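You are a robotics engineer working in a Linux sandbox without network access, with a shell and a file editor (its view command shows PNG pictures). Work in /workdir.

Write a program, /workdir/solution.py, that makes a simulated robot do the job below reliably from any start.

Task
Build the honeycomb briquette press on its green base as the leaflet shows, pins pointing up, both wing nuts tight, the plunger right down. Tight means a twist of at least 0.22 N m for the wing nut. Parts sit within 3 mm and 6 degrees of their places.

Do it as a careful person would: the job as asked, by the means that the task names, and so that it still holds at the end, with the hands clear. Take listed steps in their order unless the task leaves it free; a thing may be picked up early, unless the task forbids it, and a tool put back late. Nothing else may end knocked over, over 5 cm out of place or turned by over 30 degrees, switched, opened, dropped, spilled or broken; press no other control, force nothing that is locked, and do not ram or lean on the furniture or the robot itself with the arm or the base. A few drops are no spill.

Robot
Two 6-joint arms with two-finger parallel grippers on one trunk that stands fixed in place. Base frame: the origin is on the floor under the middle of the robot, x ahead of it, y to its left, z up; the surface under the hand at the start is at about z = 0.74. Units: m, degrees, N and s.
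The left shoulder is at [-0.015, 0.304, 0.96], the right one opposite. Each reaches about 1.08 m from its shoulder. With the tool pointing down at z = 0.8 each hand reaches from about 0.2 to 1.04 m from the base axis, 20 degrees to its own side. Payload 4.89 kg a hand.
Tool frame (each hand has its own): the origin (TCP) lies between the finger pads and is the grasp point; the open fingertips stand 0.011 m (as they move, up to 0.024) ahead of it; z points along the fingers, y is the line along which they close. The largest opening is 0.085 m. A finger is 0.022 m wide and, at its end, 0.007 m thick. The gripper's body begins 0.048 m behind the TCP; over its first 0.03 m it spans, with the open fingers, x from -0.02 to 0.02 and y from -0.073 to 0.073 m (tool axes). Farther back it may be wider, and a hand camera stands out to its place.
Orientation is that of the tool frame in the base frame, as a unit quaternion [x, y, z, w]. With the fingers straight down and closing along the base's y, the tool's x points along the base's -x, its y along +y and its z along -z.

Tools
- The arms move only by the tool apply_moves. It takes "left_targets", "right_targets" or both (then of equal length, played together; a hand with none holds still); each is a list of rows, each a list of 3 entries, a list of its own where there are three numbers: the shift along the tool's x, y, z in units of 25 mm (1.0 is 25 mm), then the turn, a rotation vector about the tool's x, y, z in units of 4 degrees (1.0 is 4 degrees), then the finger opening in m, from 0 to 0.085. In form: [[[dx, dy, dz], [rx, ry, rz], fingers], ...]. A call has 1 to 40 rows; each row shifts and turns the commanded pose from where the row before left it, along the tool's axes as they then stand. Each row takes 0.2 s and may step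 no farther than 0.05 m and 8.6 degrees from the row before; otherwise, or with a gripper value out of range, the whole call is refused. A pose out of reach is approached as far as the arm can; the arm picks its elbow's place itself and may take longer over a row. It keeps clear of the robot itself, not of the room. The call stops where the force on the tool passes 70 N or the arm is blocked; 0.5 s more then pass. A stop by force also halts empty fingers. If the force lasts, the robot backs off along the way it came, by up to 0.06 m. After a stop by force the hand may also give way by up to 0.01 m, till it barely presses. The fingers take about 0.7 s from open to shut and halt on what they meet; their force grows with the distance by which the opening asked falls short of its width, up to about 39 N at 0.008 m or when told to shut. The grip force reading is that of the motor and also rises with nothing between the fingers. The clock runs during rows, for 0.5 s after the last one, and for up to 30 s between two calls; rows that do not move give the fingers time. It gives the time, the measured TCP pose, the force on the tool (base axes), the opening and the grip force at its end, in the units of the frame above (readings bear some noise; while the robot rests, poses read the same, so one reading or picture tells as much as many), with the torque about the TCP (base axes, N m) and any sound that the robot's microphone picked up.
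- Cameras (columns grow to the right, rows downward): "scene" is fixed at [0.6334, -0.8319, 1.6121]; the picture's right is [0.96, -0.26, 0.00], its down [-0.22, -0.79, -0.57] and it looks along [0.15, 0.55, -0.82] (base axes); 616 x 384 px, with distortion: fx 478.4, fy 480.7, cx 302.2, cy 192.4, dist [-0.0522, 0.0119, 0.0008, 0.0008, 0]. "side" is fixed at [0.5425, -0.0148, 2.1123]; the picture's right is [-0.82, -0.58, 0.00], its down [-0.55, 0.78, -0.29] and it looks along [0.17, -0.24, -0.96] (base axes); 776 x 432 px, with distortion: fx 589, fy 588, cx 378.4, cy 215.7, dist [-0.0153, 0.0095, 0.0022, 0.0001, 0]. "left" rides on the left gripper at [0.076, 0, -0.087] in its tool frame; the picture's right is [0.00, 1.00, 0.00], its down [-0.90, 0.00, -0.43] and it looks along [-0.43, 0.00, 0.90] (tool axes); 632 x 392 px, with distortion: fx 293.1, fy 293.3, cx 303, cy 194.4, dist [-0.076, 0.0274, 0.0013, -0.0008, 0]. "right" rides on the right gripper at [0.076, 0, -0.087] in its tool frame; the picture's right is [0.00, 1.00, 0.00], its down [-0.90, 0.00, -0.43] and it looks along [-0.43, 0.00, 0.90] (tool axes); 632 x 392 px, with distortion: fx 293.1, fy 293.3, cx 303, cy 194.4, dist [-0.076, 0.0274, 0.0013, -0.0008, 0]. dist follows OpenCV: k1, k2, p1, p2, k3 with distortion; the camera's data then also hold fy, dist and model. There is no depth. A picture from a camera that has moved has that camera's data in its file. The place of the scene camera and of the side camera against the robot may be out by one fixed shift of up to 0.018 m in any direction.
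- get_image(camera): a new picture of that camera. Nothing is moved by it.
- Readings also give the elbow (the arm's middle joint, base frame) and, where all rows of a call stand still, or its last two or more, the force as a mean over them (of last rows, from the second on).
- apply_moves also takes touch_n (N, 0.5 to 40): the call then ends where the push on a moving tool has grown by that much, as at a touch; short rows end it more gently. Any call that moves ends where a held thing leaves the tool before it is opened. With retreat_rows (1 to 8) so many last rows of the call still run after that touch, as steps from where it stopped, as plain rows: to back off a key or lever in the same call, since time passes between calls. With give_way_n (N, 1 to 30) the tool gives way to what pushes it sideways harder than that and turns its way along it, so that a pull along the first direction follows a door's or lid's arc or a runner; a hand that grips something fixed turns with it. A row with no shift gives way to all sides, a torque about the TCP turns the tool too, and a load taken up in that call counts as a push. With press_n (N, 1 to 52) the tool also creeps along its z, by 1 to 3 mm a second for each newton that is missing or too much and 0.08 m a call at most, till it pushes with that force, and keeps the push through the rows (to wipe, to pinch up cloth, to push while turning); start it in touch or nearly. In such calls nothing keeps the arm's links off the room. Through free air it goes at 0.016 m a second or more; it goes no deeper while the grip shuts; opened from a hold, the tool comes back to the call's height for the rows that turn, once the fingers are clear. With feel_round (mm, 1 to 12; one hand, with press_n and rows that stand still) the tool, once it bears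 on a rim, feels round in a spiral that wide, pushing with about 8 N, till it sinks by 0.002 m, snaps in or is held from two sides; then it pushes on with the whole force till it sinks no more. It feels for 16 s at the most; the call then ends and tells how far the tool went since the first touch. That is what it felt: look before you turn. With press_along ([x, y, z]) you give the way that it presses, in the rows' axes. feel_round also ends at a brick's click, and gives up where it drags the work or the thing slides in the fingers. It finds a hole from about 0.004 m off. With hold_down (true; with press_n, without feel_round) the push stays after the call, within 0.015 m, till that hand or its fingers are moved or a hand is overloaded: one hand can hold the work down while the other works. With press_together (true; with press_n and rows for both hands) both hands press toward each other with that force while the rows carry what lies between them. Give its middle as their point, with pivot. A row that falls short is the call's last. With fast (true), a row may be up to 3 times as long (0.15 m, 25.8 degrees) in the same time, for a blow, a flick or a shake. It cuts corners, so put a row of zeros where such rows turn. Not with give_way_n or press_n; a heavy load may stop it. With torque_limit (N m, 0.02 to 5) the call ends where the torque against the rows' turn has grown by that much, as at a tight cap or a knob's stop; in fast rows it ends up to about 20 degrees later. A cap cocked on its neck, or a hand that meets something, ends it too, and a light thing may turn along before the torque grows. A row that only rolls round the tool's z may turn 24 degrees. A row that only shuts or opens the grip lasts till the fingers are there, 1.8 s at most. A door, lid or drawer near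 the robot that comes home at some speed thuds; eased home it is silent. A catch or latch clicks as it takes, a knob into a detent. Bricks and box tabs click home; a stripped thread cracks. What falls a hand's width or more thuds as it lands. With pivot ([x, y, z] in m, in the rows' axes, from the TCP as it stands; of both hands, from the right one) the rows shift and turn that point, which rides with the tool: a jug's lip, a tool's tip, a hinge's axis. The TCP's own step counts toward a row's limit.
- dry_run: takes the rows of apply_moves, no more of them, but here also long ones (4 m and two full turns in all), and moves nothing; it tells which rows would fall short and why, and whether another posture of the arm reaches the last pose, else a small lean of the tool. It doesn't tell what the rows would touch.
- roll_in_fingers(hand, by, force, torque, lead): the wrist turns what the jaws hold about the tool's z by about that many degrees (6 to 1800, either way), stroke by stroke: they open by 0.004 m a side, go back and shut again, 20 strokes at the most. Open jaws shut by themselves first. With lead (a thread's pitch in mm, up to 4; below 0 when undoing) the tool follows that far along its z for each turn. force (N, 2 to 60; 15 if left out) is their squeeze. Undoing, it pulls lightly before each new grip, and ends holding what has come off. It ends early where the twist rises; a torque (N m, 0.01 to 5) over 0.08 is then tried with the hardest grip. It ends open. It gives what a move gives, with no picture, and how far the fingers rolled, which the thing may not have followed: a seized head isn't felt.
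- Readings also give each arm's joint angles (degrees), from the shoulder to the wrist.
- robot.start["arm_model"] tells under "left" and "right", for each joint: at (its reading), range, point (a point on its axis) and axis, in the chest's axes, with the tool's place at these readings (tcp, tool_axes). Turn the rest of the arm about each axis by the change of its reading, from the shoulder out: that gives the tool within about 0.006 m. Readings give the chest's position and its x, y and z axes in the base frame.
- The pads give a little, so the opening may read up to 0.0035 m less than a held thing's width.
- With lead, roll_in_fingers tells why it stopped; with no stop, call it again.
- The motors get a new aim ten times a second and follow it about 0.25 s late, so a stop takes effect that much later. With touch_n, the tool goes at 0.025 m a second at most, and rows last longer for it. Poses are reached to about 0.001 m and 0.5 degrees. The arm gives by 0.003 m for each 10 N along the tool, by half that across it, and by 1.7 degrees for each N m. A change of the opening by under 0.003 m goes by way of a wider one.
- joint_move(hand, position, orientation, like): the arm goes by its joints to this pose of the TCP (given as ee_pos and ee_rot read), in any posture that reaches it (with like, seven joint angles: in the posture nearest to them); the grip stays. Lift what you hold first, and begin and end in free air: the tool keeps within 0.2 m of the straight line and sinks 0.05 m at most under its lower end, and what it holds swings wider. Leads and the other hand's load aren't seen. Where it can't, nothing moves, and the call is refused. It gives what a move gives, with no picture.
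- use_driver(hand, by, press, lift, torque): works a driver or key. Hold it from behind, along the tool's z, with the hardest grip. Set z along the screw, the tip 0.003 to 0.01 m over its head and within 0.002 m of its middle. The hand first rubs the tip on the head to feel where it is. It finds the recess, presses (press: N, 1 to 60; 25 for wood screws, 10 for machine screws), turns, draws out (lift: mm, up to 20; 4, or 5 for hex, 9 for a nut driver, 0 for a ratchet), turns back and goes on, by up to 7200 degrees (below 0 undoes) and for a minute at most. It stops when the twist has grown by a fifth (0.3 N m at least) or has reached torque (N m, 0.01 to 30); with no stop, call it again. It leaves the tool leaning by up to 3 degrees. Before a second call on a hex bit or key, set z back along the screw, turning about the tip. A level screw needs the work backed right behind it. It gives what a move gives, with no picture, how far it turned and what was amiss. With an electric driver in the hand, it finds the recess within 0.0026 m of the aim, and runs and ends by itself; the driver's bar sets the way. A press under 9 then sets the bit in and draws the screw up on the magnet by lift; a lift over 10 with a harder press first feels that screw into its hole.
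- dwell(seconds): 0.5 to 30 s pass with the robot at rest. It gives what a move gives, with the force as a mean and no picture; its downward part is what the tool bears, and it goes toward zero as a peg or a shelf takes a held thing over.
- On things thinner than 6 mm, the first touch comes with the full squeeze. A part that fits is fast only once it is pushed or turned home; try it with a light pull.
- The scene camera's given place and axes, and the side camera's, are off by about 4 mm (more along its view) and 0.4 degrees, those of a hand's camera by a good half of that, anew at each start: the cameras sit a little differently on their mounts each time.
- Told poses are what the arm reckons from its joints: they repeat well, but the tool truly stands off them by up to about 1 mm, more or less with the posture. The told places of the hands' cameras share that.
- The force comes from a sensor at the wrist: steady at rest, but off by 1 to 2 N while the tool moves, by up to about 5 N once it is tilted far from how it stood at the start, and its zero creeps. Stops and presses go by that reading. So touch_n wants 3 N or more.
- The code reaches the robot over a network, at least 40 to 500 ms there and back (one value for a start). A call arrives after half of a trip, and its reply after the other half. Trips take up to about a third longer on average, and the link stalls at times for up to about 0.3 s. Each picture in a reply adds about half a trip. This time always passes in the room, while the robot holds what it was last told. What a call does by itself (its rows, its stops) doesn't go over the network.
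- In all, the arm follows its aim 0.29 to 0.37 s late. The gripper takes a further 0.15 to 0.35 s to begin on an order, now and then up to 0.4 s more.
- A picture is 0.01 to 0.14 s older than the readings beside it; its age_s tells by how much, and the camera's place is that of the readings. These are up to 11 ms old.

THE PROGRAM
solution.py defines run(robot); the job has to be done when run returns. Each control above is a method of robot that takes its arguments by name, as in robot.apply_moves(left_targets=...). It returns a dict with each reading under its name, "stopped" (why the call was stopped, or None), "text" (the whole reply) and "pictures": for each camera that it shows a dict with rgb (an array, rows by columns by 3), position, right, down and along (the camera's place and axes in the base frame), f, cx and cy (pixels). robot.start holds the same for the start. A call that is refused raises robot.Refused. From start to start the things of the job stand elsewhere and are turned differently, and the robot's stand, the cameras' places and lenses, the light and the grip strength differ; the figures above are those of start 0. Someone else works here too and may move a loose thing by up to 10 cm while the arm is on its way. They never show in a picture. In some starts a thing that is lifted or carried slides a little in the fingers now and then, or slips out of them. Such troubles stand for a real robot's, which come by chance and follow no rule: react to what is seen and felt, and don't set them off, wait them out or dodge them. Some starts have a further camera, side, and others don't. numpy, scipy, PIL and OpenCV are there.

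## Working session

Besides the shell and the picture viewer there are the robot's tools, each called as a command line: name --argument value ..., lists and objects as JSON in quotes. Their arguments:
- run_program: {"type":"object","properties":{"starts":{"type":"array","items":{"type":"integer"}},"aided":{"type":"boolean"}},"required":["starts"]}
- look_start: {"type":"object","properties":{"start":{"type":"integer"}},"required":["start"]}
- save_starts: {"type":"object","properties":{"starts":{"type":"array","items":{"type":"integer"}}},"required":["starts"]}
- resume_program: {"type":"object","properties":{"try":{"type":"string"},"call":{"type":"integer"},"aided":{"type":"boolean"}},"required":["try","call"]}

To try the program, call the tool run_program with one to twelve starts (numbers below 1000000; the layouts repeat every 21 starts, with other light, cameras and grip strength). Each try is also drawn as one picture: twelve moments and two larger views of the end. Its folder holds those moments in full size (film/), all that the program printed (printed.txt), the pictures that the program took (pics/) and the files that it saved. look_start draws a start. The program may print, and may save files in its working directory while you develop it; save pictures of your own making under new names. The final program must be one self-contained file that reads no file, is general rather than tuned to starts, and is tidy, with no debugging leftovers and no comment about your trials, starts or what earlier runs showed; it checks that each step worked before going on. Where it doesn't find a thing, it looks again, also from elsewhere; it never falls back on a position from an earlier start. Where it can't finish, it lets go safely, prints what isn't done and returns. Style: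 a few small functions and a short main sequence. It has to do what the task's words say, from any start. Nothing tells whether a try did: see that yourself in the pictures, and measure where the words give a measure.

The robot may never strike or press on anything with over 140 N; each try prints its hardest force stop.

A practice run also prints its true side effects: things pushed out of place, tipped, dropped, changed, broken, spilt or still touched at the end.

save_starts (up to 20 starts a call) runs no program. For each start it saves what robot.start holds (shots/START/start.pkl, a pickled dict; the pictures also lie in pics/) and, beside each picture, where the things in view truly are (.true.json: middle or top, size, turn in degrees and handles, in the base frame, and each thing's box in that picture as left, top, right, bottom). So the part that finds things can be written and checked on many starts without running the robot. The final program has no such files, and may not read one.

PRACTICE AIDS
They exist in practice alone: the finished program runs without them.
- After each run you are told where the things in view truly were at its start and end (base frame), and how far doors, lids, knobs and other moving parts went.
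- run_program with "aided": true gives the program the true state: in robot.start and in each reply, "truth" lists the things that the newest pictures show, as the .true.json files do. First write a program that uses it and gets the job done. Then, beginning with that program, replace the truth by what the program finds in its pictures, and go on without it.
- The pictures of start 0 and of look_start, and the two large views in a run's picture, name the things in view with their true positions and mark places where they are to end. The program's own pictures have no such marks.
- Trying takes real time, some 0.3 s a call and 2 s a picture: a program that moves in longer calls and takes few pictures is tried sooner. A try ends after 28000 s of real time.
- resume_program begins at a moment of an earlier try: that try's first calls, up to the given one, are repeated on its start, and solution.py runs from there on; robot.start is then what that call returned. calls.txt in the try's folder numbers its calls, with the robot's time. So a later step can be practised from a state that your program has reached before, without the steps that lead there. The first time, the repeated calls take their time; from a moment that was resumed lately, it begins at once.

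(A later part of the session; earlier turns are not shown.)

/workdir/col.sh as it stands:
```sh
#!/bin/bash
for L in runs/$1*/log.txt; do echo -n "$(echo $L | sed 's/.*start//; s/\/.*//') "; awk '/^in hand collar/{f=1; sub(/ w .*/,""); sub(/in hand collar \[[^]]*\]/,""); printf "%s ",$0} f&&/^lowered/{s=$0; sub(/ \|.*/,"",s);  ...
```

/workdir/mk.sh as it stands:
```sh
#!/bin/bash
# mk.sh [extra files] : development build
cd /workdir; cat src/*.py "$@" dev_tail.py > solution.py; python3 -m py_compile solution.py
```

```bash
cd /workdir && cat solution.py | sed -n 1001,1500p
```

```text
        score = bench.ease(tool, way.opening, points)
        balks = sum(apart(tool, balk) < 0.03 and tool[:3, 0] @ balk[:3, 0] > 0.8 for balk in thing.balks)
        return score - 0.006 * (balks + (score > -1 and hidden(tool, points)))
    points = bench.points(thing)
    _, way, place = best_of((ease(way, turned), way, turned) for way in ways for turned in way.around(place))
    return bench.margin(place @ way.grasp, way.opening, points), way, place


def take(bench, thing, way):
    """Looks at the thing from close by, goes to it by touch and grips it. If it cannot be made out from there,
    the hand goes on only when a new survey has shown it in the same place."""
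    hand, part = bench.hand, thing.part
    thing.place = best_grasp(bench, thing, thing.place, [way])[2]
    hand.opening, near = way.opening, thing.place @ way.grasp @ pose(z=-APPROACH)
    hand.travel(raised(near, 0.012))
    hand.settle(near)
    if not thing.fallen:
        views = [hand.look()]
        place = (fit(views, part, thing.place, IN_ITS_HOLE) if part is PIN
                 else fit(views, part, search(views, part, thing.place, 0.003, 3)))
        if agreement(views, part, place)[0] > 0.15:
            thing.place = place
        elif not thing.failures([thing.place])[0]:
            raise Trouble("it is no longer there")
    goal = thing.place @ way.grasp
    if not hand.move(goal, step=0.004, touch_n=8) and np.linalg.norm((goal - hand.tool)[:3, 3]) > 0.004:
        thing.balks.append(goal)
        raise Trouble("the hand met something")
    hand.fingers(0)
    if abs(hand.width - way.width) > way.leeway:
        raise Trouble("the fingers did not close on it properly")
    grip = inverse(hand.tool) @ thing.place
    hand.held, thing.grip = hand.width, pose(y=-(grip @ way.tips)[1, 3]) @ grip     # the fingers centre it


def measure_grip(hand, thing, way):
    """Sees how the thing sits in the fingers now: it may have slid."""
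    views, part, rng = [hand.look()], replace(thing.part, sunk=0), np.random.default_rng(0)
    guesses = [hand.tool] + [raised(hand.tool @ twist(rng.normal(0, way.play)), -slide)
                             for slide in np.arange(0, way.slide, 0.0002)]
    places = [fit(views, part, guess @ thing.grip, way.play, hand.tool, reaches=(6, 4, 2.5, 1.5, 1.5))
              for guess in guesses]
    scores = np.array([agreement(views, part, place)[0] for place in places]) - 0.04 * (np.arange(len(places)) > 0)
    thing.grip = inverse(hand.tool) @ places[scores.argmax()]


def lower(hand, thing, way, seat):
    """Lowers the held thing by touch; tells whether it went in. Where it bears on a rim, it is lifted a little
    and tried further round a spiral, as rubbing it along would twist it in the fingers."""
    goal = seat @ inverse(thing.grip)
    all(hand.move(raised(goal, way.entry + gap), step=0.002, touch_n=6) for gap in (0.012, 0.008))
    for shift in [*SPIRAL, *SPIRAL]:
        spot, left = pose(*shift) @ goal, (hand.aim - goal)[2, 3]
        hand.move(raised(hand.aim, 0.002), raised(spot, left + 0.002), raised(spot, -0.008),
                  step=max(left / 50, 0.001), touch_n=6)
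        if (hand.tool @ thing.grip)[2, 3] - seat[2, 3] < way.slack:
            return True
    return False


def set_down(bench, thing, way, seats):
    """Carries the held thing to the easiest of the seats and lowers it there."""
    hand = bench.hand
    seat = bench.easiest(thing, seats, inverse(thing.grip), way.release)
    hand.rise(0.015, step=0.005)
    for _ in range(3):
        hand.go(*bench.route(thing, raised(seat, way.entry + 0.016) @ inverse(thing.grip)))
        if way.play:
            measure_grip(hand, thing, way)
        if lower(hand, thing, way, seat):
            thing.place, thing.grip = seat, None
            return
    raise Trouble("it does not go in")


def let_go(hand, way):
    hand.fingers(way.release)
    hand.move(hand.aim @ pose(z=-0.05), step=0.01)


def check(hand, thing):
    """Sees whether the thing stands where it was put, by its upper part."""
    views, part = [hand.look()], replace(thing.part, sunk=max(thing.part.surface[:, 2].max() - 0.05, -1e-3))
    place = fit(views, part, thing.place, ANY_WAY)
    shift = np.linalg.norm(apply(place, part.middle) - apply(thing.place, part.middle))
    thing.lost = agreement(views, part, place)[0] < 0.2 or shift > 0.004


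def back_off(bench, thing, way):
    """Puts back what is still held, or at least sets it on something, and takes the hand away."""
    hand = bench.hand
    with suppress(Trouble):
        if thing.grip is not None and hand.held:
            set_down(bench, thing, way, [thing.place])
    with suppress(Trouble):
        if thing.grip is not None and hand.held:
            hand.rise(-0.15, step=0.004, touch_n=6)
    if thing.grip is None:
        thing.give_up_place()
    else:
        thing.place, thing.grip, thing.lost = hand.tool @ thing.grip, None, True
        hand.clear = max(hand.clear, apply(thing.place, thing.part.surface)[:, 2].max())
    let_go(hand, way)


def bring(bench, thing, way, seats, finish=None):
    """One attempt to bring the thing to one of the seats."""
    there = finish and apart(thing.place, seats[0]) < 0.004
    if there:
        thing.place = max(way.around(thing.place), key=lambda place: place[:3, 0] @ seats[0][:3, 0])
    try:
        take(bench, thing, replace(way, turns=(0,)) if there else way)
        if not there:
            set_down(bench, thing, way, seats)
        thing.grip = None
        if finish:
            finish(bench, thing, seats[0])
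    except Trouble as trouble:
        print(f"{thing.part.name}: {trouble}")
        back_off(bench, thing, way)
        return False
    let_go(bench.hand, way)
    check(bench.hand, thing)
    return not thing.lost


# ---------------------------------------------------------------- what has fallen or is hemmed in

def standing_ways(thing):
    """Grasps to stand the thing up with. A fallen nut need only come so near upright that it drops onto its foot."""
    if thing.part is NUT and thing.fallen:
        tilt = tilt_of(thing.place)
        tips = slanted(0.012, min(tilt, 92), np.interp(tilt, (95, 118), (0.007, 0.002)))[0]
        return [Way(tips, 0.0365, 0.048, 0.05, 0.012, 0.012, play=(), leeway=0.025)]
    return [way for way in SPARE_WAYS[thing.part.name] if lean_of(way.grasp) < 62]


def tipped(way, angle):
    """The held part's stance when it is tipped by this angle so that the hand leans less."""
    return min((twist([0, 0, 0, sign * angle, 0, 0]) for sign in (1, -1)), key=lambda at: lean_of(at @ way.grasp))


def free_seat(bench, thing, way, stance, next_ways):
    """The nearest place on the table where the thing can be set down in this stance, and then be gripped
    again in one of the next ways, even with the barrel on the base."""
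    def room_at(seat):
        least = min(0.006, gaps.query(apply(seat, body)[:, :2])[0].min() - 0.008)
        for ways in ([replace(way, turns=(0,))], next_ways):
            if least > best[0]:
                least = min(least, max(bench.margin(place @ way.grasp, way.opening, points)
                                       for way in ways for place in way.around(seat)))
        return least
    body, best = thing.part.surface, (-1, None)
    points = np.vstack([bench.points(thing), apply(raised(bench.base, 0.006), BARREL.solid)])
    gaps = cKDTree(points[:, :2])
    stance = pose(*-apply(stance, body)[:, :2].mean(0), -apply(stance, body)[:, 2].min()) @ stance
    spots = [bench.table @ pose(*spot) for spot in square_grid(0.16, 0.02).reshape(-1, 2) if np.hypot(*spot) < 0.165]
    for spot, yaw in product(sorted(spots, key=lambda spot: apart(spot, thing.place)), ROUND[::2]):
        seat = spot @ pose(yaw=yaw) @ stance
        best = best_of([best, (room_at(seat), seat)])
        if best[0] >= 0.006:
            break
    if best[0] < -0.002:
        raise Trouble("there is no room to set it down")
    return best[1]


def look_down(bench, end):
    """A picture from right above the end of a lying pin, as near as there is room."""
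    points = bench.points(None)
    for height, turn in product(np.arange(0.04, 0.2, 0.015), (0, -90, 90)):
        tool = within_reach(pose(*end[:3, 3], heading(end[:3, 2]) + turn) @ pose(0.066, 0, height) @ DOWN)
        if bench.margin(tool, 0.06, points) > -1e-4 and room(tool, 0.06, points) > 0.008:
            break
    bench.hand.opening = 0.06
    bench.hand.travel(tool)
    return bench.hand.look()


def sight_pin(bench, pin):
    """Looks down on both ends of a lying pin to correct its pose; tells whether it is plain which is the tip."""
    scores, lead = [], 0
    for end in (END_FOR_END, np.eye(4)):
        score, place, better = match_pin(look_down(bench, pin.place @ end), pin.place, 6)
        scores, lead = scores + [score], lead + better
        if score > 0.25:
            pin.place = place
    if max(scores) < 0.13:
        pin.give_up_place()
    if lead < 0:
        pin.place = pin.place @ END_FOR_END
    return abs(lead) > 0.05 and min(scores) > 0.25


def shove(bench, thing):
    """Pushes a thing that no grasp fits toward the open with shut fingers."""
    hand, points, body = bench.hand, bench.points(thing), apply(thing.place, thing.part.surface)
    foot = body[:, 2].min()
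    gaps = cKDTree(points[points[:, 2] > foot + 0.004, :2])
    options = []
    for bearing in heading(thing.place[:3, 2]) + np.array(ROUND):
        frame = pose(*body[:, :2].mean(0), foot + 0.002 + fingertip(0), bearing)
        rear = apply(inverse(frame), body)[:, 0].min()
        ahead = [gaps.query((body + step * frame[:3, 0])[:, :2])[0] for step in (0.015, 0.03, 0.05)]
        gain = ahead[-1].clip(0, 0.02).mean() - max(apart(frame @ pose(0.03), bench.base) - 0.15, 0) / 3
        for side, yaw in product((-0.007, 0, 0.007), (-90, 90)):
            path = [frame @ pose(rear + step, side, 0, yaw) @ DOWN for step in (-0.02, 0, 0.02, 0.042)]
            margin = min([bench.margin(tool, 0, points) for tool in path] + [np.min(ahead)])
            options.append((10 * min(margin, 0.001) + gain - abs(side) / 10, margin, path))
    _, margin, path = best_of(options)
    thing.give_up_place()
    if margin < -0.005:
        return
    hand.opening = 0
    hand.travel(raised(path[0], 0.03))
    if hand.move(path[0], step=0.004, touch_n=6):
        hand.move(path[-1], step=0.004, touch_n=6)
    hand.go(raised(hand.aim, 0.05))


def rough_ways(thing):
    """Grasps from above on whatever of the thing comes between the fingers."""
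    body, middle = apply(thing.place, thing.part.surface), apply(thing.place, thing.part.middle)
    for yaw, side, depth in product(ROUND, (-0.007, 0, 0.007), (0.004, 0.007)):
        tips = pose(*middle, yaw) @ pose(side, 0, -depth)
        x, y, _ = apply(inverse(tips), body).T
        low, high = np.percentile(y[abs(x) < 0.013], (0, 100))
        yield Way(inverse(thing.place) @ tips @ pose(0, (low + high) / 2), high - low, high - low + 0.006,
                  high - low + 0.01, entry=0.012, slack=0.02, turns=(0,), play=(), leeway=high - low - 0.002)


def fitting_way(bench, thing, ways):
    """The easiest of the ways, if there is room for it."""
    margin, way, _ = best_grasp(bench, thing, thing.place, ways)
    if margin < -0.0015:
        raise Trouble("there is no room for the hand")
    return way


def stand_up(bench, thing):
    """Stands the thing where its usual grasp fits."""
    way, lying = fitting_way(bench, thing, standing_ways(thing)), thing.fallen
    short = max(lean_of(way.grasp) - 52, 0) * (thing.part is NUT)
    next_way = BY_SHANK if thing.part is PIN else way if lying else BY_WINGS
    if bring(bench, thing, way, [free_seat(bench, thing, way, tipped(way, short), [next_way])]):
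        if thing.doubtful and match_pin(bench.hand.look(), thing.place)[2] < -0.01:
            thing.place = thing.place @ END_FOR_END
        thing.lost = lying and thing.part is NUT


def lay_out(bench, thing):
    """Lays the thing in the open, where it can be stood up."""
    way = fitting_way(bench, thing, SPARE_WAYS[PIN.name] if thing.part is PIN else rough_ways(thing))
    stance = tipped(way, 90) if thing.part is PIN else thing.place
    next_ways = [replace(standing, turns=(0, 180)) for standing in standing_ways(thing)]
    bring(bench, thing, way, [free_seat(bench, thing, way, stance, next_ways)])
    thing.lost |= thing.part is NUT


def fetch_out(bench, thing):
    """One step toward having a pin or nut stand free: the first remedy for which there is room,
    and a rougher one where the finer ones have failed."""
    thing.doubtful = thing.part is PIN and 50 < tilt_of(thing.place) < 130 and not sight_pin(bench, thing)
    if thing.lost:
        return
    if thing.fallen:
        thing.place = thing.place @ pose(yaw=heading(thing.place[2]) + 90)     # so that the fingers close level
    for remedy in (stand_up, lay_out, shove)[max(thing.failures([thing.place])[0] % 4 - 1, 0):]:
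        with suppress(Trouble):
            return remedy(bench, thing)


# ---------------------------------------------------------------- fitting a part

def seated(thing, seats):
    offs = [inverse(seat) @ thing.place for seat in seats]
    return any(np.linalg.norm(off[:3, 3]) < 0.003 and tilt_of(off) < 6
               and (not thing.part.period or abs(wrap(yaw_of(off), thing.part.period)) < 6) for off in offs)


def install(bench, thing, way, seats, finish=None, others=()):
    """Brings the thing to one of the seats, starting over where that goes wrong. It may stay in one of the others."""
    for _ in range(30):
        bench.locate(thing, [seats[0], *others])
        if seated(thing, [*seats, *others]) and not finish:
            return
        there = apart(thing.place, seats[0]) < 0.004
        hemmed_in = best_grasp(bench, thing, thing.place, [way])[0] < -0.002 or thing.failures([thing.place])[0] > 1
        if (thing.fallen or hemmed_in and not there) and thing.part.name in SPARE_WAYS:
            with suppress(Trouble):
                fetch_out(bench, thing)
        elif thing.fallen:
            raise Trouble(f"the {thing.part.name} has fallen over")
        elif bring(bench, thing, way, seats, finish):
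            return
    raise Trouble(f"the {thing.part.name} could not be set in place")


def press_down(bench, thing, spot):
    """Presses on a spot of a part with shut fingers, stirring if it hangs; tells whether it is right down."""
    hand, points = bench.hand, bench.points(thing)
    goal = max((spot @ pose(z=fingertip(0), yaw=yaw) @ DOWN for yaw in (-90, 90)),
               key=lambda tool: bench.ease(tool, 0, points))
    hand.opening = 0
    hand.travel(raised(goal, 0.014))
    hand.move(raised(goal, -0.004), step=0.001, touch_n=5)
    for radius in (0.001, 0.002, 0.003, 0):
        height = (hand.tool - goal)[2, 3]
        if height < 0.0012 or not radius:
            break
        hand.follow([hand.aim @ pose(*polar(radius, angle)) for angle in range(0, 720, 45)] + [hand.aim], press_n=8)
    hand.go(raised(goal, 0.03))
    return abs(height) < 0.0018


def install_flush(bench, thing, way, height, spot):
    """Sets a part on the base at this height and makes sure by touch that it is down at both ends."""
    seats = way.around(raised(bench.base, height))
    for _ in range(4):
        install(bench, thing, way, seats)
        if all([press_down(bench, thing, seat @ spot) for seat in seats]):
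            return
        bring(bench, thing, way, seats)
    raise Trouble(f"the {thing.part.name} does not go right down")


# ---------------------------------------------------------------- the wing nuts

PITCH = 0.00125
TIGHT = 0.45                    # N m, as read while turning
NUT_SEAT = 0.011                # on the barrel's ear, over the base


def half_turn(hand, axis):
    """Turns the nut on, to half a turn past axis; tells whether it came tight on the way."""
    idle, start = hand.torque[2], yaw_of(inverse(axis) @ hand.aim)
    helix = [axis @ pose(z=PITCH * angle / 360, yaw=angle) for angle in np.linspace(start, 180, 14)[1:]]
    if hand.follow(helix, loaded=True, torque_limit=0.25) and hand.torque[2] - idle < 0.2:
        return False
    for _ in range(12):
        hand.follow([hand.aim @ pose(yaw=turn) for turn in (1.5, 3)], loaded=True)
        if hand.torque[2] - idle > TIGHT:
            return True
    raise Trouble("the nut neither runs freely nor comes tight")


def regrip(hand, axis):
    """Opens, rises over the wings, turns back and grips the nut again."""
    hand.opening, hand.held = BY_WINGS.release, 0.0
    up = raised(axis, 0.013)
    back = [up @ pose(yaw=angle) for angle in [180, *range(180, -1, -20), 0]]
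    hand.follow([hand.aim] * 4 + back + [raised(axis, 0.006), axis])
    hand.fingers(0)
    if abs(hand.width - BY_WINGS.width) > 0.002 or hand.tool[2, 3] - axis[2, 3] > 0.003:
        raise Trouble("the fingers missed the wings")


def screw_down(bench, nut, seat):
    """Screws the held nut down its stud till it is tight. The fingertips stay above the stud."""
    hand, home = bench.hand, seat @ BY_WINGS.grasp
    axis = pose(*(hand.aim - home)[:3, 3]) @ home
    for _ in range(24):
        start = hand.tool
        if half_turn(hand, axis):
            nut.place = pose(*seat[:3, 3], heading(-hand.tool[:3, 0]))
            if (hand.tool - home)[2, 3] > 0.003:
                raise Trouble("the nut binds before it is down")
            return
        if inverse(axis)[0] @ start[:, 0] > 0.9:
            axis[:2, 3] = (start[:2, 3] + hand.tool[:2, 3]) / 2
        axis[2, 3] = max(axis[2, 3] - 0.7 * PITCH, home[2, 3] + 0.0008)
        regrip(hand, axis)
    raise Trouble("the nut does not come tight")


def stud_seat(bench, side):
    """A nut's seat, turned so that the wrist has half a turn ahead of it."""
    spot = apply(bench.base, [side * STUD, 0, NUT_SEAT])
    return pose(*spot, heading(spot - SHOULDER) + 40)


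# ---------------------------------------------------------------- the job

def room_for(way, place, points):
    """The gap that the best of these grasps leaves to the points."""
    return max(room(turned @ way.grasp, way.opening, points) for turned in way.around(place))


def clear_nuts(bench):
    """Moves a nut outward if the base, or later the barrel, would keep the hand from it."""
    press = apply(bench.base, np.vstack([BASE.solid, BARREL.solid + [0, 0, 0.006]]))
    for nut in bench.nuts:
        for _ in range(6):
            bench.locate(nut)
            if room_for(BY_WINGS, pose(*nut.place[:2, 3], bench.table[2, 3], yaw_of(nut.place)), press) > 0.004:
                break
            with suppress(Trouble):
                fetch_out(bench, nut)


def clear_plunger(bench, spot):
    """Moves the plunger to spot if the hand would meet it at the nuts."""
    bench.locate(bench.plunger)
    points = apply(bench.plunger.place, PLUNGER.solid)
    places = [stud_seat(bench, side) @ pose(yaw=yaw) for side in (-1, 1) for yaw in ROUND]
    gap = min([room(place @ BY_WINGS.grasp, BY_WINGS.opening, points) for place in places]
              + [room_for(BY_WINGS, nut.place, points) for nut in bench.nuts])
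    if gap < 0.008:
        bearing = heading(spot[:3, 3] - bench.base[:3, 3])
        install(bench, bench.plunger, BY_HANDLE, BY_HANDLE.around(pose(*spot[:3, 3], bearing)))


def pin_seats(bench):
    """For each hole, from the far side toward the rack, the seats at which the camera has a free view."""
    rack = pose(*np.mean([pin.place[:3, 3] for pin in bench.pins], axis=0))
    holes = sorted((bench.base @ pose(*hole[:2], -0.014) for hole in HOLES), key=lambda hole: -apart(hole, rack))
    return [sorted((hole @ pose(yaw=yaw) for yaw in ROUND[::4]), key=lambda seat: apart(seat @ pose(-0.08), rack))[:2]
            for hole in holes]


def fit_plate(bench):
    clear_nuts(bench)
    install_flush(bench, bench.plate, BY_EAR, 0, pose(0.064, 0, 0.006))


def fit_pins(bench):
    bench.review()
    holes = pin_seats(bench)
    for _ in range(3):
        for pin in sorted(bench.pins, key=lambda pin: apart(pin.place, bench.base)):
            empty = [seats for seats in holes if not any(seated(other, seats) for other in bench.pins)]
            if not any(seated(pin, seats) for seats in holes):
                install(bench, pin, BY_SHANK, empty[0], others=[seats[0] for seats in empty[1:]])
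        bench.review()
        if all(any(seated(pin, seats) for pin in bench.pins) for seats in holes):
            return
    raise Trouble("the pins do not stay in their holes")


def fit_barrel(bench):
    vacated = bench.barrel.place
    install_flush(bench, bench.barrel, BY_WALL, 0.006, pose(0.0465, 0, 0.07))
    clear_plunger(bench, vacated)


def fit_nuts(bench):
    for nut, side in zip(sorted(bench.nuts, key=lambda nut: apart(nut.place, stud_seat(bench, 1))), (1, -1)):
        install(bench, nut, BY_WINGS, [stud_seat(bench, side)], screw_down)


def cocked(hand, collar):
    """Sees whether the collar hangs with one side on the barrel's rim."""
    views = [hand.look()]
    guesses = [collar.place] + [collar.place @ twist([0, 0, 0.004, *lean]) for lean in polar(5, np.array(ROUND))]
    place = max((fit(views, COLLAR, guess, ANY_WAY) for guess in guesses),
                key=lambda place: agreement(views, COLLAR, place)[0])
    return tilt_of(place) > 2


def fit_collar(bench):
    seats = BY_RIM.around(raised(bench.base, 0.066))
    for _ in range(6):
        install(bench, bench.collar, BY_RIM, seats)
        if not cocked(bench.hand, bench.collar):
            return
        bring(bench, bench.collar, BY_RIM, seats)
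    raise Trouble("the collar does not go right down")


def fit_plunger(bench):
    install_flush(bench, bench.plunger, BY_HANDLE, 0.006, pose(0, 0.02, 0.143))


def park_left_hand(robot):
    """Draws the idle hand up and back, out of the right arm's way."""
    step = Rotation.from_quat(robot.start["left_ee_rot"]).inv().apply([-0.4, 0.4, 1])
    robot.apply_moves(left_targets=[[list(step), [0, 0, 0], 0.085]] * 8, touch_n=15)


def run(robot):
    steps = {"lifting plate": fit_plate, "pins": fit_pins, "barrel": fit_barrel,
             "wing nuts": fit_nuts, "collar": fit_collar, "plunger": fit_plunger}
    hand = Hand(robot)
    try:
        park_left_hand(robot)
        bench = Bench(hand)
        for name in list(steps):
            steps[name](bench)
            del steps[name]
    except (Trouble, robot.Refused) as trouble:
        print(f"Stopped: {trouble}. Not fitted: {', '.join(steps)}.")
    hand.rise(0.1)
```

```bash
cd /workdir && ./mk.sh
```

```text
(no output)
```

run_program --starts '[62,63,64,65]'

```text
start 62: the program ran to its end; ended at 918 s after 388 calls; force stops 0; side effects: none; picture: runs/034_start62/film.png
truly, at the start (base frame, m): lifting plate middle [0.874, -0.163, 0.757], turned -38.0 degrees; core pin middle [0.769, -0.21, 0.789], turned -146.0 degrees; core pin middle [0.743, -0.228, 0.789], turned -146.0 degrees; core pin middle [0.716, -0.247, 0.789], turned -146.0 degrees; core pin middle [0.69, -0.265, 0.789], turned -146.0 degrees; core pin middle [0.663, -0.283, 0.789], turned -146.0 degrees; core pin middle [0.637, -0.301, 0.789], turned -146.0 degrees; core pin middle [0.611, -0.319, 0.789], turned -146.0 degrees; red press barrel middle [0.589, -0.456, 0.775], turned -56.0 degrees; yellow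 filling collar middle [1.011, -0.337, 0.757], turned -118.0 degrees; black plunger middle [0.815, -0.583, 0.811], turned -40.0 degrees; wing nut middle [0.926, -0.421, 0.752], turned 176.0 degrees; wing nut middle [0.879, -0.494, 0.752], turned 153.0 degrees; red geared roller middle [0.409, -0.523, 0.769], turned -45.0 degrees; white geared roller middle [0.472, -0.57, 0.769], turned 135.0 degrees; yellow guard plate middle [0.545, -0.608, 0.781], turned -135.0 degrees
truly, at the end (base frame, m): lifting plate middle [0.813, -0.375, 0.765], turned 45.0 degrees; core pin middle [0.793, -0.394, 0.791], turned 104.0 degrees; core pin middle [0.821, -0.401, 0.791], turned 104.0 degrees; core pin middle [0.84, -0.382, 0.791], turned 165.0 degrees; core pin middle [0.833, -0.354, 0.791], turned 104.0 degrees; core pin middle [0.813, -0.374, 0.791], turned -14.0 degrees; core pin middle [0.806, -0.347, 0.791], turned -15.0 degrees; core pin middle [0.787, -0.367, 0.791], turned -1.0 degrees; red press barrel middle [0.814, -0.375, 0.803], turned 45.0 degrees; yellow filling collar middle [0.813, -0.374, 0.845], turned 123.0 degrees; black plunger middle [0.813, -0.374, 0.839], turned 45.0 degrees; wing nut middle [0.876, -0.312, 0.785], turned -162.0 degrees; wing nut middle [0.751, -0.437, 0.785], turned -170.0 degrees; pin block middle [0.69, -0.265, 0.752], turned -146.0 degrees; press leaflet middle [0.994, -0.643, 0.873], turned -136.0 degrees; plate rest middle [0.874, -0.163, 0.747], turned -128.0 degrees

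start 63: the program ran to its end; ended at 862 s after 340 calls; force stops 0; side effects: none; picture: runs/034_start63/film.png
truly, at the start (base frame, m): lifting plate middle [0.904, -0.194, 0.757], turned -49.0 degrees; core pin middle [0.737, -0.202, 0.789], turned -121.0 degrees; core pin middle [0.72, -0.23, 0.789], turned -121.0 degrees; core pin middle [0.704, -0.258, 0.789], turned -121.0 degrees; core pin middle [0.688, -0.285, 0.789], turned -121.0 degrees; core pin middle [0.672, -0.313, 0.789], turned -121.0 degrees; core pin middle [0.655, -0.34, 0.789], turned -121.0 degrees; core pin middle [0.639, -0.368, 0.789], turned -121.0 degrees; red press barrel middle [0.568, -0.453, 0.775], turned -41.0 degrees; yellow filling collar middle [1.022, -0.346, 0.757], turned -137.0 degrees; black plunger middle [0.756, -0.549, 0.811], turned -155.0 degrees; wing nut middle [0.887, -0.553, 0.752], turned -119.0 degrees; wing nut middle [0.832, -0.473, 0.752], turned -66.0 degrees; red geared roller middle [0.409, -0.523, 0.769], turned -45.0 degrees; white geared roller middle [0.472, -0.57, 0.769], turned 135.0 degrees; yellow guard plate middle [0.545, -0.608, 0.781], turned -135.0 degrees
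truly, at the end (base frame, m): lifting plate middle [0.814, -0.374, 0.765], turned 45.0 degrees; core pin middle [0.786, -0.367, 0.791], turned 61.0 degrees; core pin middle [0.793, -0.394, 0.791], turned 112.0 degrees; core pin middle [0.833, -0.355, 0.791], turned 105.0 degrees; core pin middle [0.84, -0.382, 0.791], turned 165.0 degrees; core pin middle [0.82, -0.402, 0.791], turned 144.0 degrees; core pin middle [0.813, -0.374, 0.791], turned -15.0 degrees; core pin middle [0.806, -0.347, 0.791], turned 15.0 degrees; red press barrel middle [0.814, -0.374, 0.803], turned 45.0 degrees; yellow filling collar middle [1.018, -0.276, 0.757], turned -137.0 degrees; black plunger middle [0.633, -0.326, 0.774], turned 150.0 degrees; wing nut middle [0.887, -0.553, 0.752], turned -119.0 degrees; wing nut middle [0.832, -0.473, 0.752], turned -66.0 degrees; pin block middle [0.688, -0.284, 0.752], turned -120.0 degrees; plate rest middle [0.904, -0.194, 0.747], turned -139.0 degrees
pin: it slipped out of the fingers
plunger: it slipped out of the fingers
Stopped: the plunger has fallen over. Not fitted: barrel, wing nuts, collar, plunger.

start 64: the program ran to its end; ended at 959 s after 398 calls; force stops 0; side effects: none; picture: runs/034_start64/film.png
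truly, at the start (base frame, m): lifting plate middle [0.929, -0.121, 0.757], turned -45.0 degrees; core pin middle [0.8, -0.166, 0.789], turned -141.0 degrees; core pin middle [0.776, -0.186, 0.789], turned -141.0 degrees; core pin middle [0.751, -0.206, 0.789], turned -141.0 degrees; core pin middle [0.726, -0.226, 0.789], turned -141.0 degrees; core pin middle [0.701, -0.246, 0.789], turned -141.0 degrees; core pin middle [0.676, -0.266, 0.789], turned -141.0 degrees; core pin middle [0.651, -0.286, 0.789], turned -141.0 degrees; red press barrel middle [0.625, -0.407, 0.775], turned -42.0 degrees; yellow filling collar middle [1.072, -0.266, 0.757], turned 135.0 degrees; black plunger middle [0.801, -0.549, 0.811], turned 152.0 degrees; wing nut middle [0.891, -0.409, 0.752], turned -60.0 degrees; wing nut middle [0.949, -0.333, 0.752], turned -143.0 degrees; red geared roller middle [0.445, -0.488, 0.769], turned -45.0 degrees; white geared roller middle [0.507, -0.535, 0.769], turned 135.0 degrees; roller cradle middle [0.476, -0.511, 0.746], turned -135.0 degrees
truly, at the end (base frame, m): lifting plate middle [0.848, -0.339, 0.765], turned -135.0 degrees; core pin middle [0.848, -0.339, 0.791], turned 105.0 degrees; core pin middle [0.868, -0.319, 0.791], turned 104.0 degrees; core pin middle [0.875, -0.346, 0.791], turned 165.0 degrees; core pin middle [0.856, -0.366, 0.791], turned 105.0 degrees; core pin middle [0.829, -0.359, 0.791], turned -15.0 degrees; core pin middle [0.841, -0.312, 0.791], turned -14.0 degrees; core pin middle [0.821, -0.332, 0.791], turned 1.0 degrees; red press barrel middle [0.848, -0.339, 0.803], turned 45.0 degrees; yellow filling collar middle [0.848, -0.339, 0.845], turned 30.0 degrees; black plunger middle [0.849, -0.339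, 0.839], turned -135.0 degrees; wing nut middle [0.786, -0.401, 0.785], turned -170.0 degrees; wing nut middle [0.911, -0.277, 0.785], turned -160.0 degrees; pin block middle [0.726, -0.226, 0.752], turned -141.0 degrees; press leaflet middle [1.032, -0.585, 0.873], turned -133.0 degrees; plate rest middle [0.929, -0.121, 0.747], turned -135.0 degrees

start 65: the program ran to its end; ended at 1089 s after 406 calls; force stops 0; side effects: none; picture: runs/034_start65/film.png
truly, at the start (base frame, m): lifting plate middle [0.872, -0.166, 0.757], turned -48.0 degrees; core pin middle [0.724, -0.183, 0.789], turned -102.0 degrees; core pin middle [0.717, -0.214, 0.789], turned -102.0 degrees; core pin middle [0.711, -0.246, 0.789], turned -102.0 degrees; core pin middle [0.704, -0.277, 0.789], turned -102.0 degrees; core pin middle [0.697, -0.308, 0.789], turned -102.0 degrees; core pin middle [0.69, -0.34, 0.789], turned -102.0 degrees; core pin middle [0.683, -0.371, 0.789], turned -102.0 degrees; red press barrel middle [0.607, -0.458, 0.775], turned -50.0 degrees; yellow filling collar middle [1.015, -0.328, 0.757], turned 43.0 degrees; black plunger middle [0.712, -0.594, 0.811], turned 133.0 degrees; wing nut middle [0.89, -0.43, 0.752], turned -132.0 degrees; wing nut middle [0.937, -0.442, 0.752], turned -107.0 degrees; yellow guard plate middle [0.545, -0.608, 0.781], turned -135.0 degrees; yellow guard plate middle [0.58, -0.643, 0.781], turned -135.0 degrees; white geared roller middle [0.472, -0.57, 0.769], turned 135.0 degrees
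truly, at the end (base frame, m): lifting plate middle [0.813, -0.375, 0.765], turned 45.0 degrees; core pin middle [0.786, -0.367, 0.791], turned 75.0 degrees; core pin middle [0.806, -0.348, 0.791], turned 166.0 degrees; core pin middle [0.813, -0.374, 0.791], turned 164.0 degrees; core pin middle [0.794, -0.395, 0.791], turned 165.0 degrees; core pin middle [0.833, -0.354, 0.791], turned 104.0 degrees; core pin middle [0.84, -0.382, 0.791], turned 164.0 degrees; core pin middle [0.82, -0.402, 0.791], turned -30.0 degrees; red press barrel middle [0.813, -0.375, 0.803], turned 45.0 degrees; yellow filling collar middle [0.813, -0.375, 0.845], turned -82.0 degrees; black plunger middle [0.813, -0.374, 0.839], turned -135.0 degrees; wing nut middle [0.876, -0.312, 0.785], turned -162.0 degrees; wing nut middle [0.751, -0.437, 0.785], turned 11.0 degrees; pin block middle [0.704, -0.277, 0.752], turned -102.0 degrees; press leaflet middle [1.035, -0.615, 0.873], turned -137.0 degrees; plate rest middle [0.872, -0.166, 0.747], turned -138.0 degrees
wing nut: it slipped out of the fingers
```

```bash
cd /workdir && ./col.sh 034; grep cocked runs/034*/log.txt; tail -40 runs/034_start63/log.txt | cut -c1-220; tail -30 runs/034_start63/calls.txt | cut -c1-250
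```

```text
62 [-0.4 0.5 0.5 | -0.3 -0.3 -0.2] -0.4 P [0.8605] [0.7 -0.4 -0.7 | -0.2 -0.1 -0.0] plunger 4 73.0
63 plunger 
64 [-0.0 0.7 1.6 | 0.3 0.1 0.7] -1.7 P [0.8557] [0.3 -0.4 -0.6 | -0.3 -0.0 -0.0] [0.1 -1.3 -0.1 | -0.3 -0.1 0.1] 4.5 0.6 P [0.858] [-0.3 0.1 -0.6 | -0.4 0.1 -0.0] plunger 4 4.5
65 [1.3 0.2 3.5 | -1.8 -2.1 -1.1] -0.4 P [0.8686] [-0.3 -0.4 -0.2 | -0.3 -0.0 -0.0] plunger 3 69.6
runs/034_start62/log.txt:cocked [0.8557] [0.6 -0.3 -0.6 | -0.2 -0.1 -0.0]
runs/034_start64/log.txt:cocked [0.8587] [0.3 0.1 0.8 | 1.0 1.8 -0.0]
runs/034_start64/log.txt:cocked [0.8526] [0.5 0.1 0.1 | 0.5 1.8 -0.0]
runs/034_start65/log.txt:cocked [0.8729] [-0.3 -0.5 -0.4 | -0.3 -0.1 -0.0]
TROUBLE plunger it slipped out of the fingers
LOST plunger [   0.5694   -0.4533    0.8186    0.4164   -0.162  -162.1999]
  #306 apply 2  t761.0 [0.5684, -0.455, 0.972] F [0.2, -0.1, -1.3] T [0.02, 0.04, 0.0] w 0.036 0.0 q6 52.8 
  #307 apply 6  t763.0 [0.5682, -0.455, 1.0223] F [0.2, -0.3, -1.3] T [0.04, 0.03, -0.02] w 0.036 0.0 q6 52.8 
  #308 apply 15  t766.7 [0.8421, -0.4042, 1.011] F [-0.3, -0.2, -1.2] T [0.03, -0.01, 0.0] w 0.0853 0.0 q6 36.6 
  #309 picture
  #310 apply 17  t770.9 [0.7853, -0.4042, 1.0119] F [0.5, 0.3, -1.3] T [-0.05, 0.08, 0.0] w 0.0853 0.0 q6 125.7 
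  #311 picture
  #312 apply 7  t773.2 [0.8136, -0.3755, 0.9857] F [0.2, 0.8, -0.7] T [-0.11, 0.03, 0.01] w 0.0853 0.1 q6 128.2 
  #313 picture
  #314 apply 17  t777.7 [0.8137, -0.3762, 0.9858] F [-0.2, 0.1, -0.5] T [-0.02, -0.01, 0.0] w 0.0853 0.1 q6 37.9 
  #315 picture
  #316 apply 17  t781.9 [0.8137, -0.3754, 0.9864] F [0.0, 0.4, -1.1] T [-0.07, 0.02, 0.0] w 0.0853 0.0 q6 -51.8 
  #317 picture
  #318 apply 17  t786.2 [0.8138, -0.3753, 0.9855] F [0.4, 1.0, -1.4] T [-0.14, 0.06, 0.0] w 0.0853 0.1 q6 -141.9 
  #319 picture
  #320 apply 7  t788.4 [0.7858, -0.3469, 1.0115] F [0.3, -0.4, -0.8] T [0.06, 0.05, 0.0] w 0.0853 0.1 q6 -139.9 
  #321 picture
  #322 apply 17  t792.7 [0.8415, -0.3472, 1.0111] F [-0.4, 0.6, -1.3] T [-0.1, -0.04, -0.01] w 0.0853 0.1 q6 -49.7 
  #323 picture
spot plunger [ 0.14  0.1  -0.02 -0.05] 0.43 [  0.604   -0.3425   0.7697  39.0833 -47.2717 -99.4421] tilt 53 -> [  0.604   -0.3425   0.7697  39.0833 -47.2717 -99.4421]
  #324 apply 14  t815.3 [0.7407, -0.375, 1.0115] F [0.6, 0.8, -0.9] T [-0.1, 0.1, -0.01] w 0.0853 0.0 q6 17.2 
  #325 picture
  #326 apply 17  t819.7 [0.6883, -0.394, 1.012] F [0.4, 0.5, -1.3] T [-0.07, 0.06, 0.0] w 0.0853 0.0 q6 105.0 
  #327 picture
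  #328 apply 7  t821.9 [0.7042, -0.3582, 0.9858] F [-0.2, 0.2, -0.7] T [-0.04, -0.01, -0.01] w 0.0853 0.0 q6 108.5 
  #329 picture
  #330 apply 17  t826.2 [0.7053, -0.3585, 0.9861] F [0.2, -0.3, -1.8] T [0.04, 0.04, -0.01] w 0.0853 0.2 q6 18.5 
  #331 picture
  #332 apply 17  t830.5 [0.7051, -0.3584, 0.9862] F [0.4, 0.5, -1.0] T [-0.07, 0.07, -0.01] w 0.0853 0.1 q6 -71.2 
  #333 picture
  #334 apply 17  t834.8 [0.7057, -0.359, 0.9853] F [0.1, 0.0, -0.8] T [0.0, 0.03, -0.01] w 0.0853 0.0 q6 -161.6 
  #335 picture
  #336 apply 7  t837.1 [0.6687, -0.3416, 1.0112] F [1.2, 0.3, -1.1] T [-0.04, 0.16, 0.0] w 0.0853 0.1 q6 -160.3 
  #337 picture
  #338 apply 17  t841.3 [0.7219, -0.3219, 1.0118] F [0.9, 0.3, -0.9] T [-0.06, 0.13, -0.01] w 0.0853 0.2 q6 -68.5 
  #339 picture
spot plunger [ 0.16  0.08 -0.02 -0.09] 0.52 [  0.6222  -0.4003   0.7801 -67.6861 -84.3466 -89.1414] tilt 93 -> [  0.6222  -0.4003   0.7801 -67.6861 -84.3466 -89.1414]
GIVE UP the plunger has fallen over
  #340 apply 5  t861.7 [0.7215, -0.3222, 1.1118] F [0.4, -0.2, -1.2] T [0.02, 0.07, -0.01] w 0.0853 0.1 q6 -68.5 
311 771.0 s get_image
312 773.2 s apply_moves
313 773.3 s get_image
314 777.7 s apply_moves
315 777.7 s get_image
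316 781.9 s apply_moves
317 782.0 s get_image
318 786.2 s apply_moves
319 786.3 s get_image
320 788.4 s apply_moves
321 788.5 s get_image
322 792.7 s apply_moves
323 792.8 s get_image
324 815.3 s apply_moves
325 815.4 s get_image
326 819.7 s apply_moves
327 819.8 s get_image
328 821.9 s apply_moves
329 822.0 s get_image
330 826.2 s apply_moves
331 826.3 s get_image
332 830.5 s apply_moves
333 830.6 s get_image
334 834.8 s apply_moves
335 834.9 s get_image
336 837.1 s apply_moves
337 837.1 s get_image
338 841.3 s apply_moves
339 841.4 s get_image
340 861.7 s apply_moves
```

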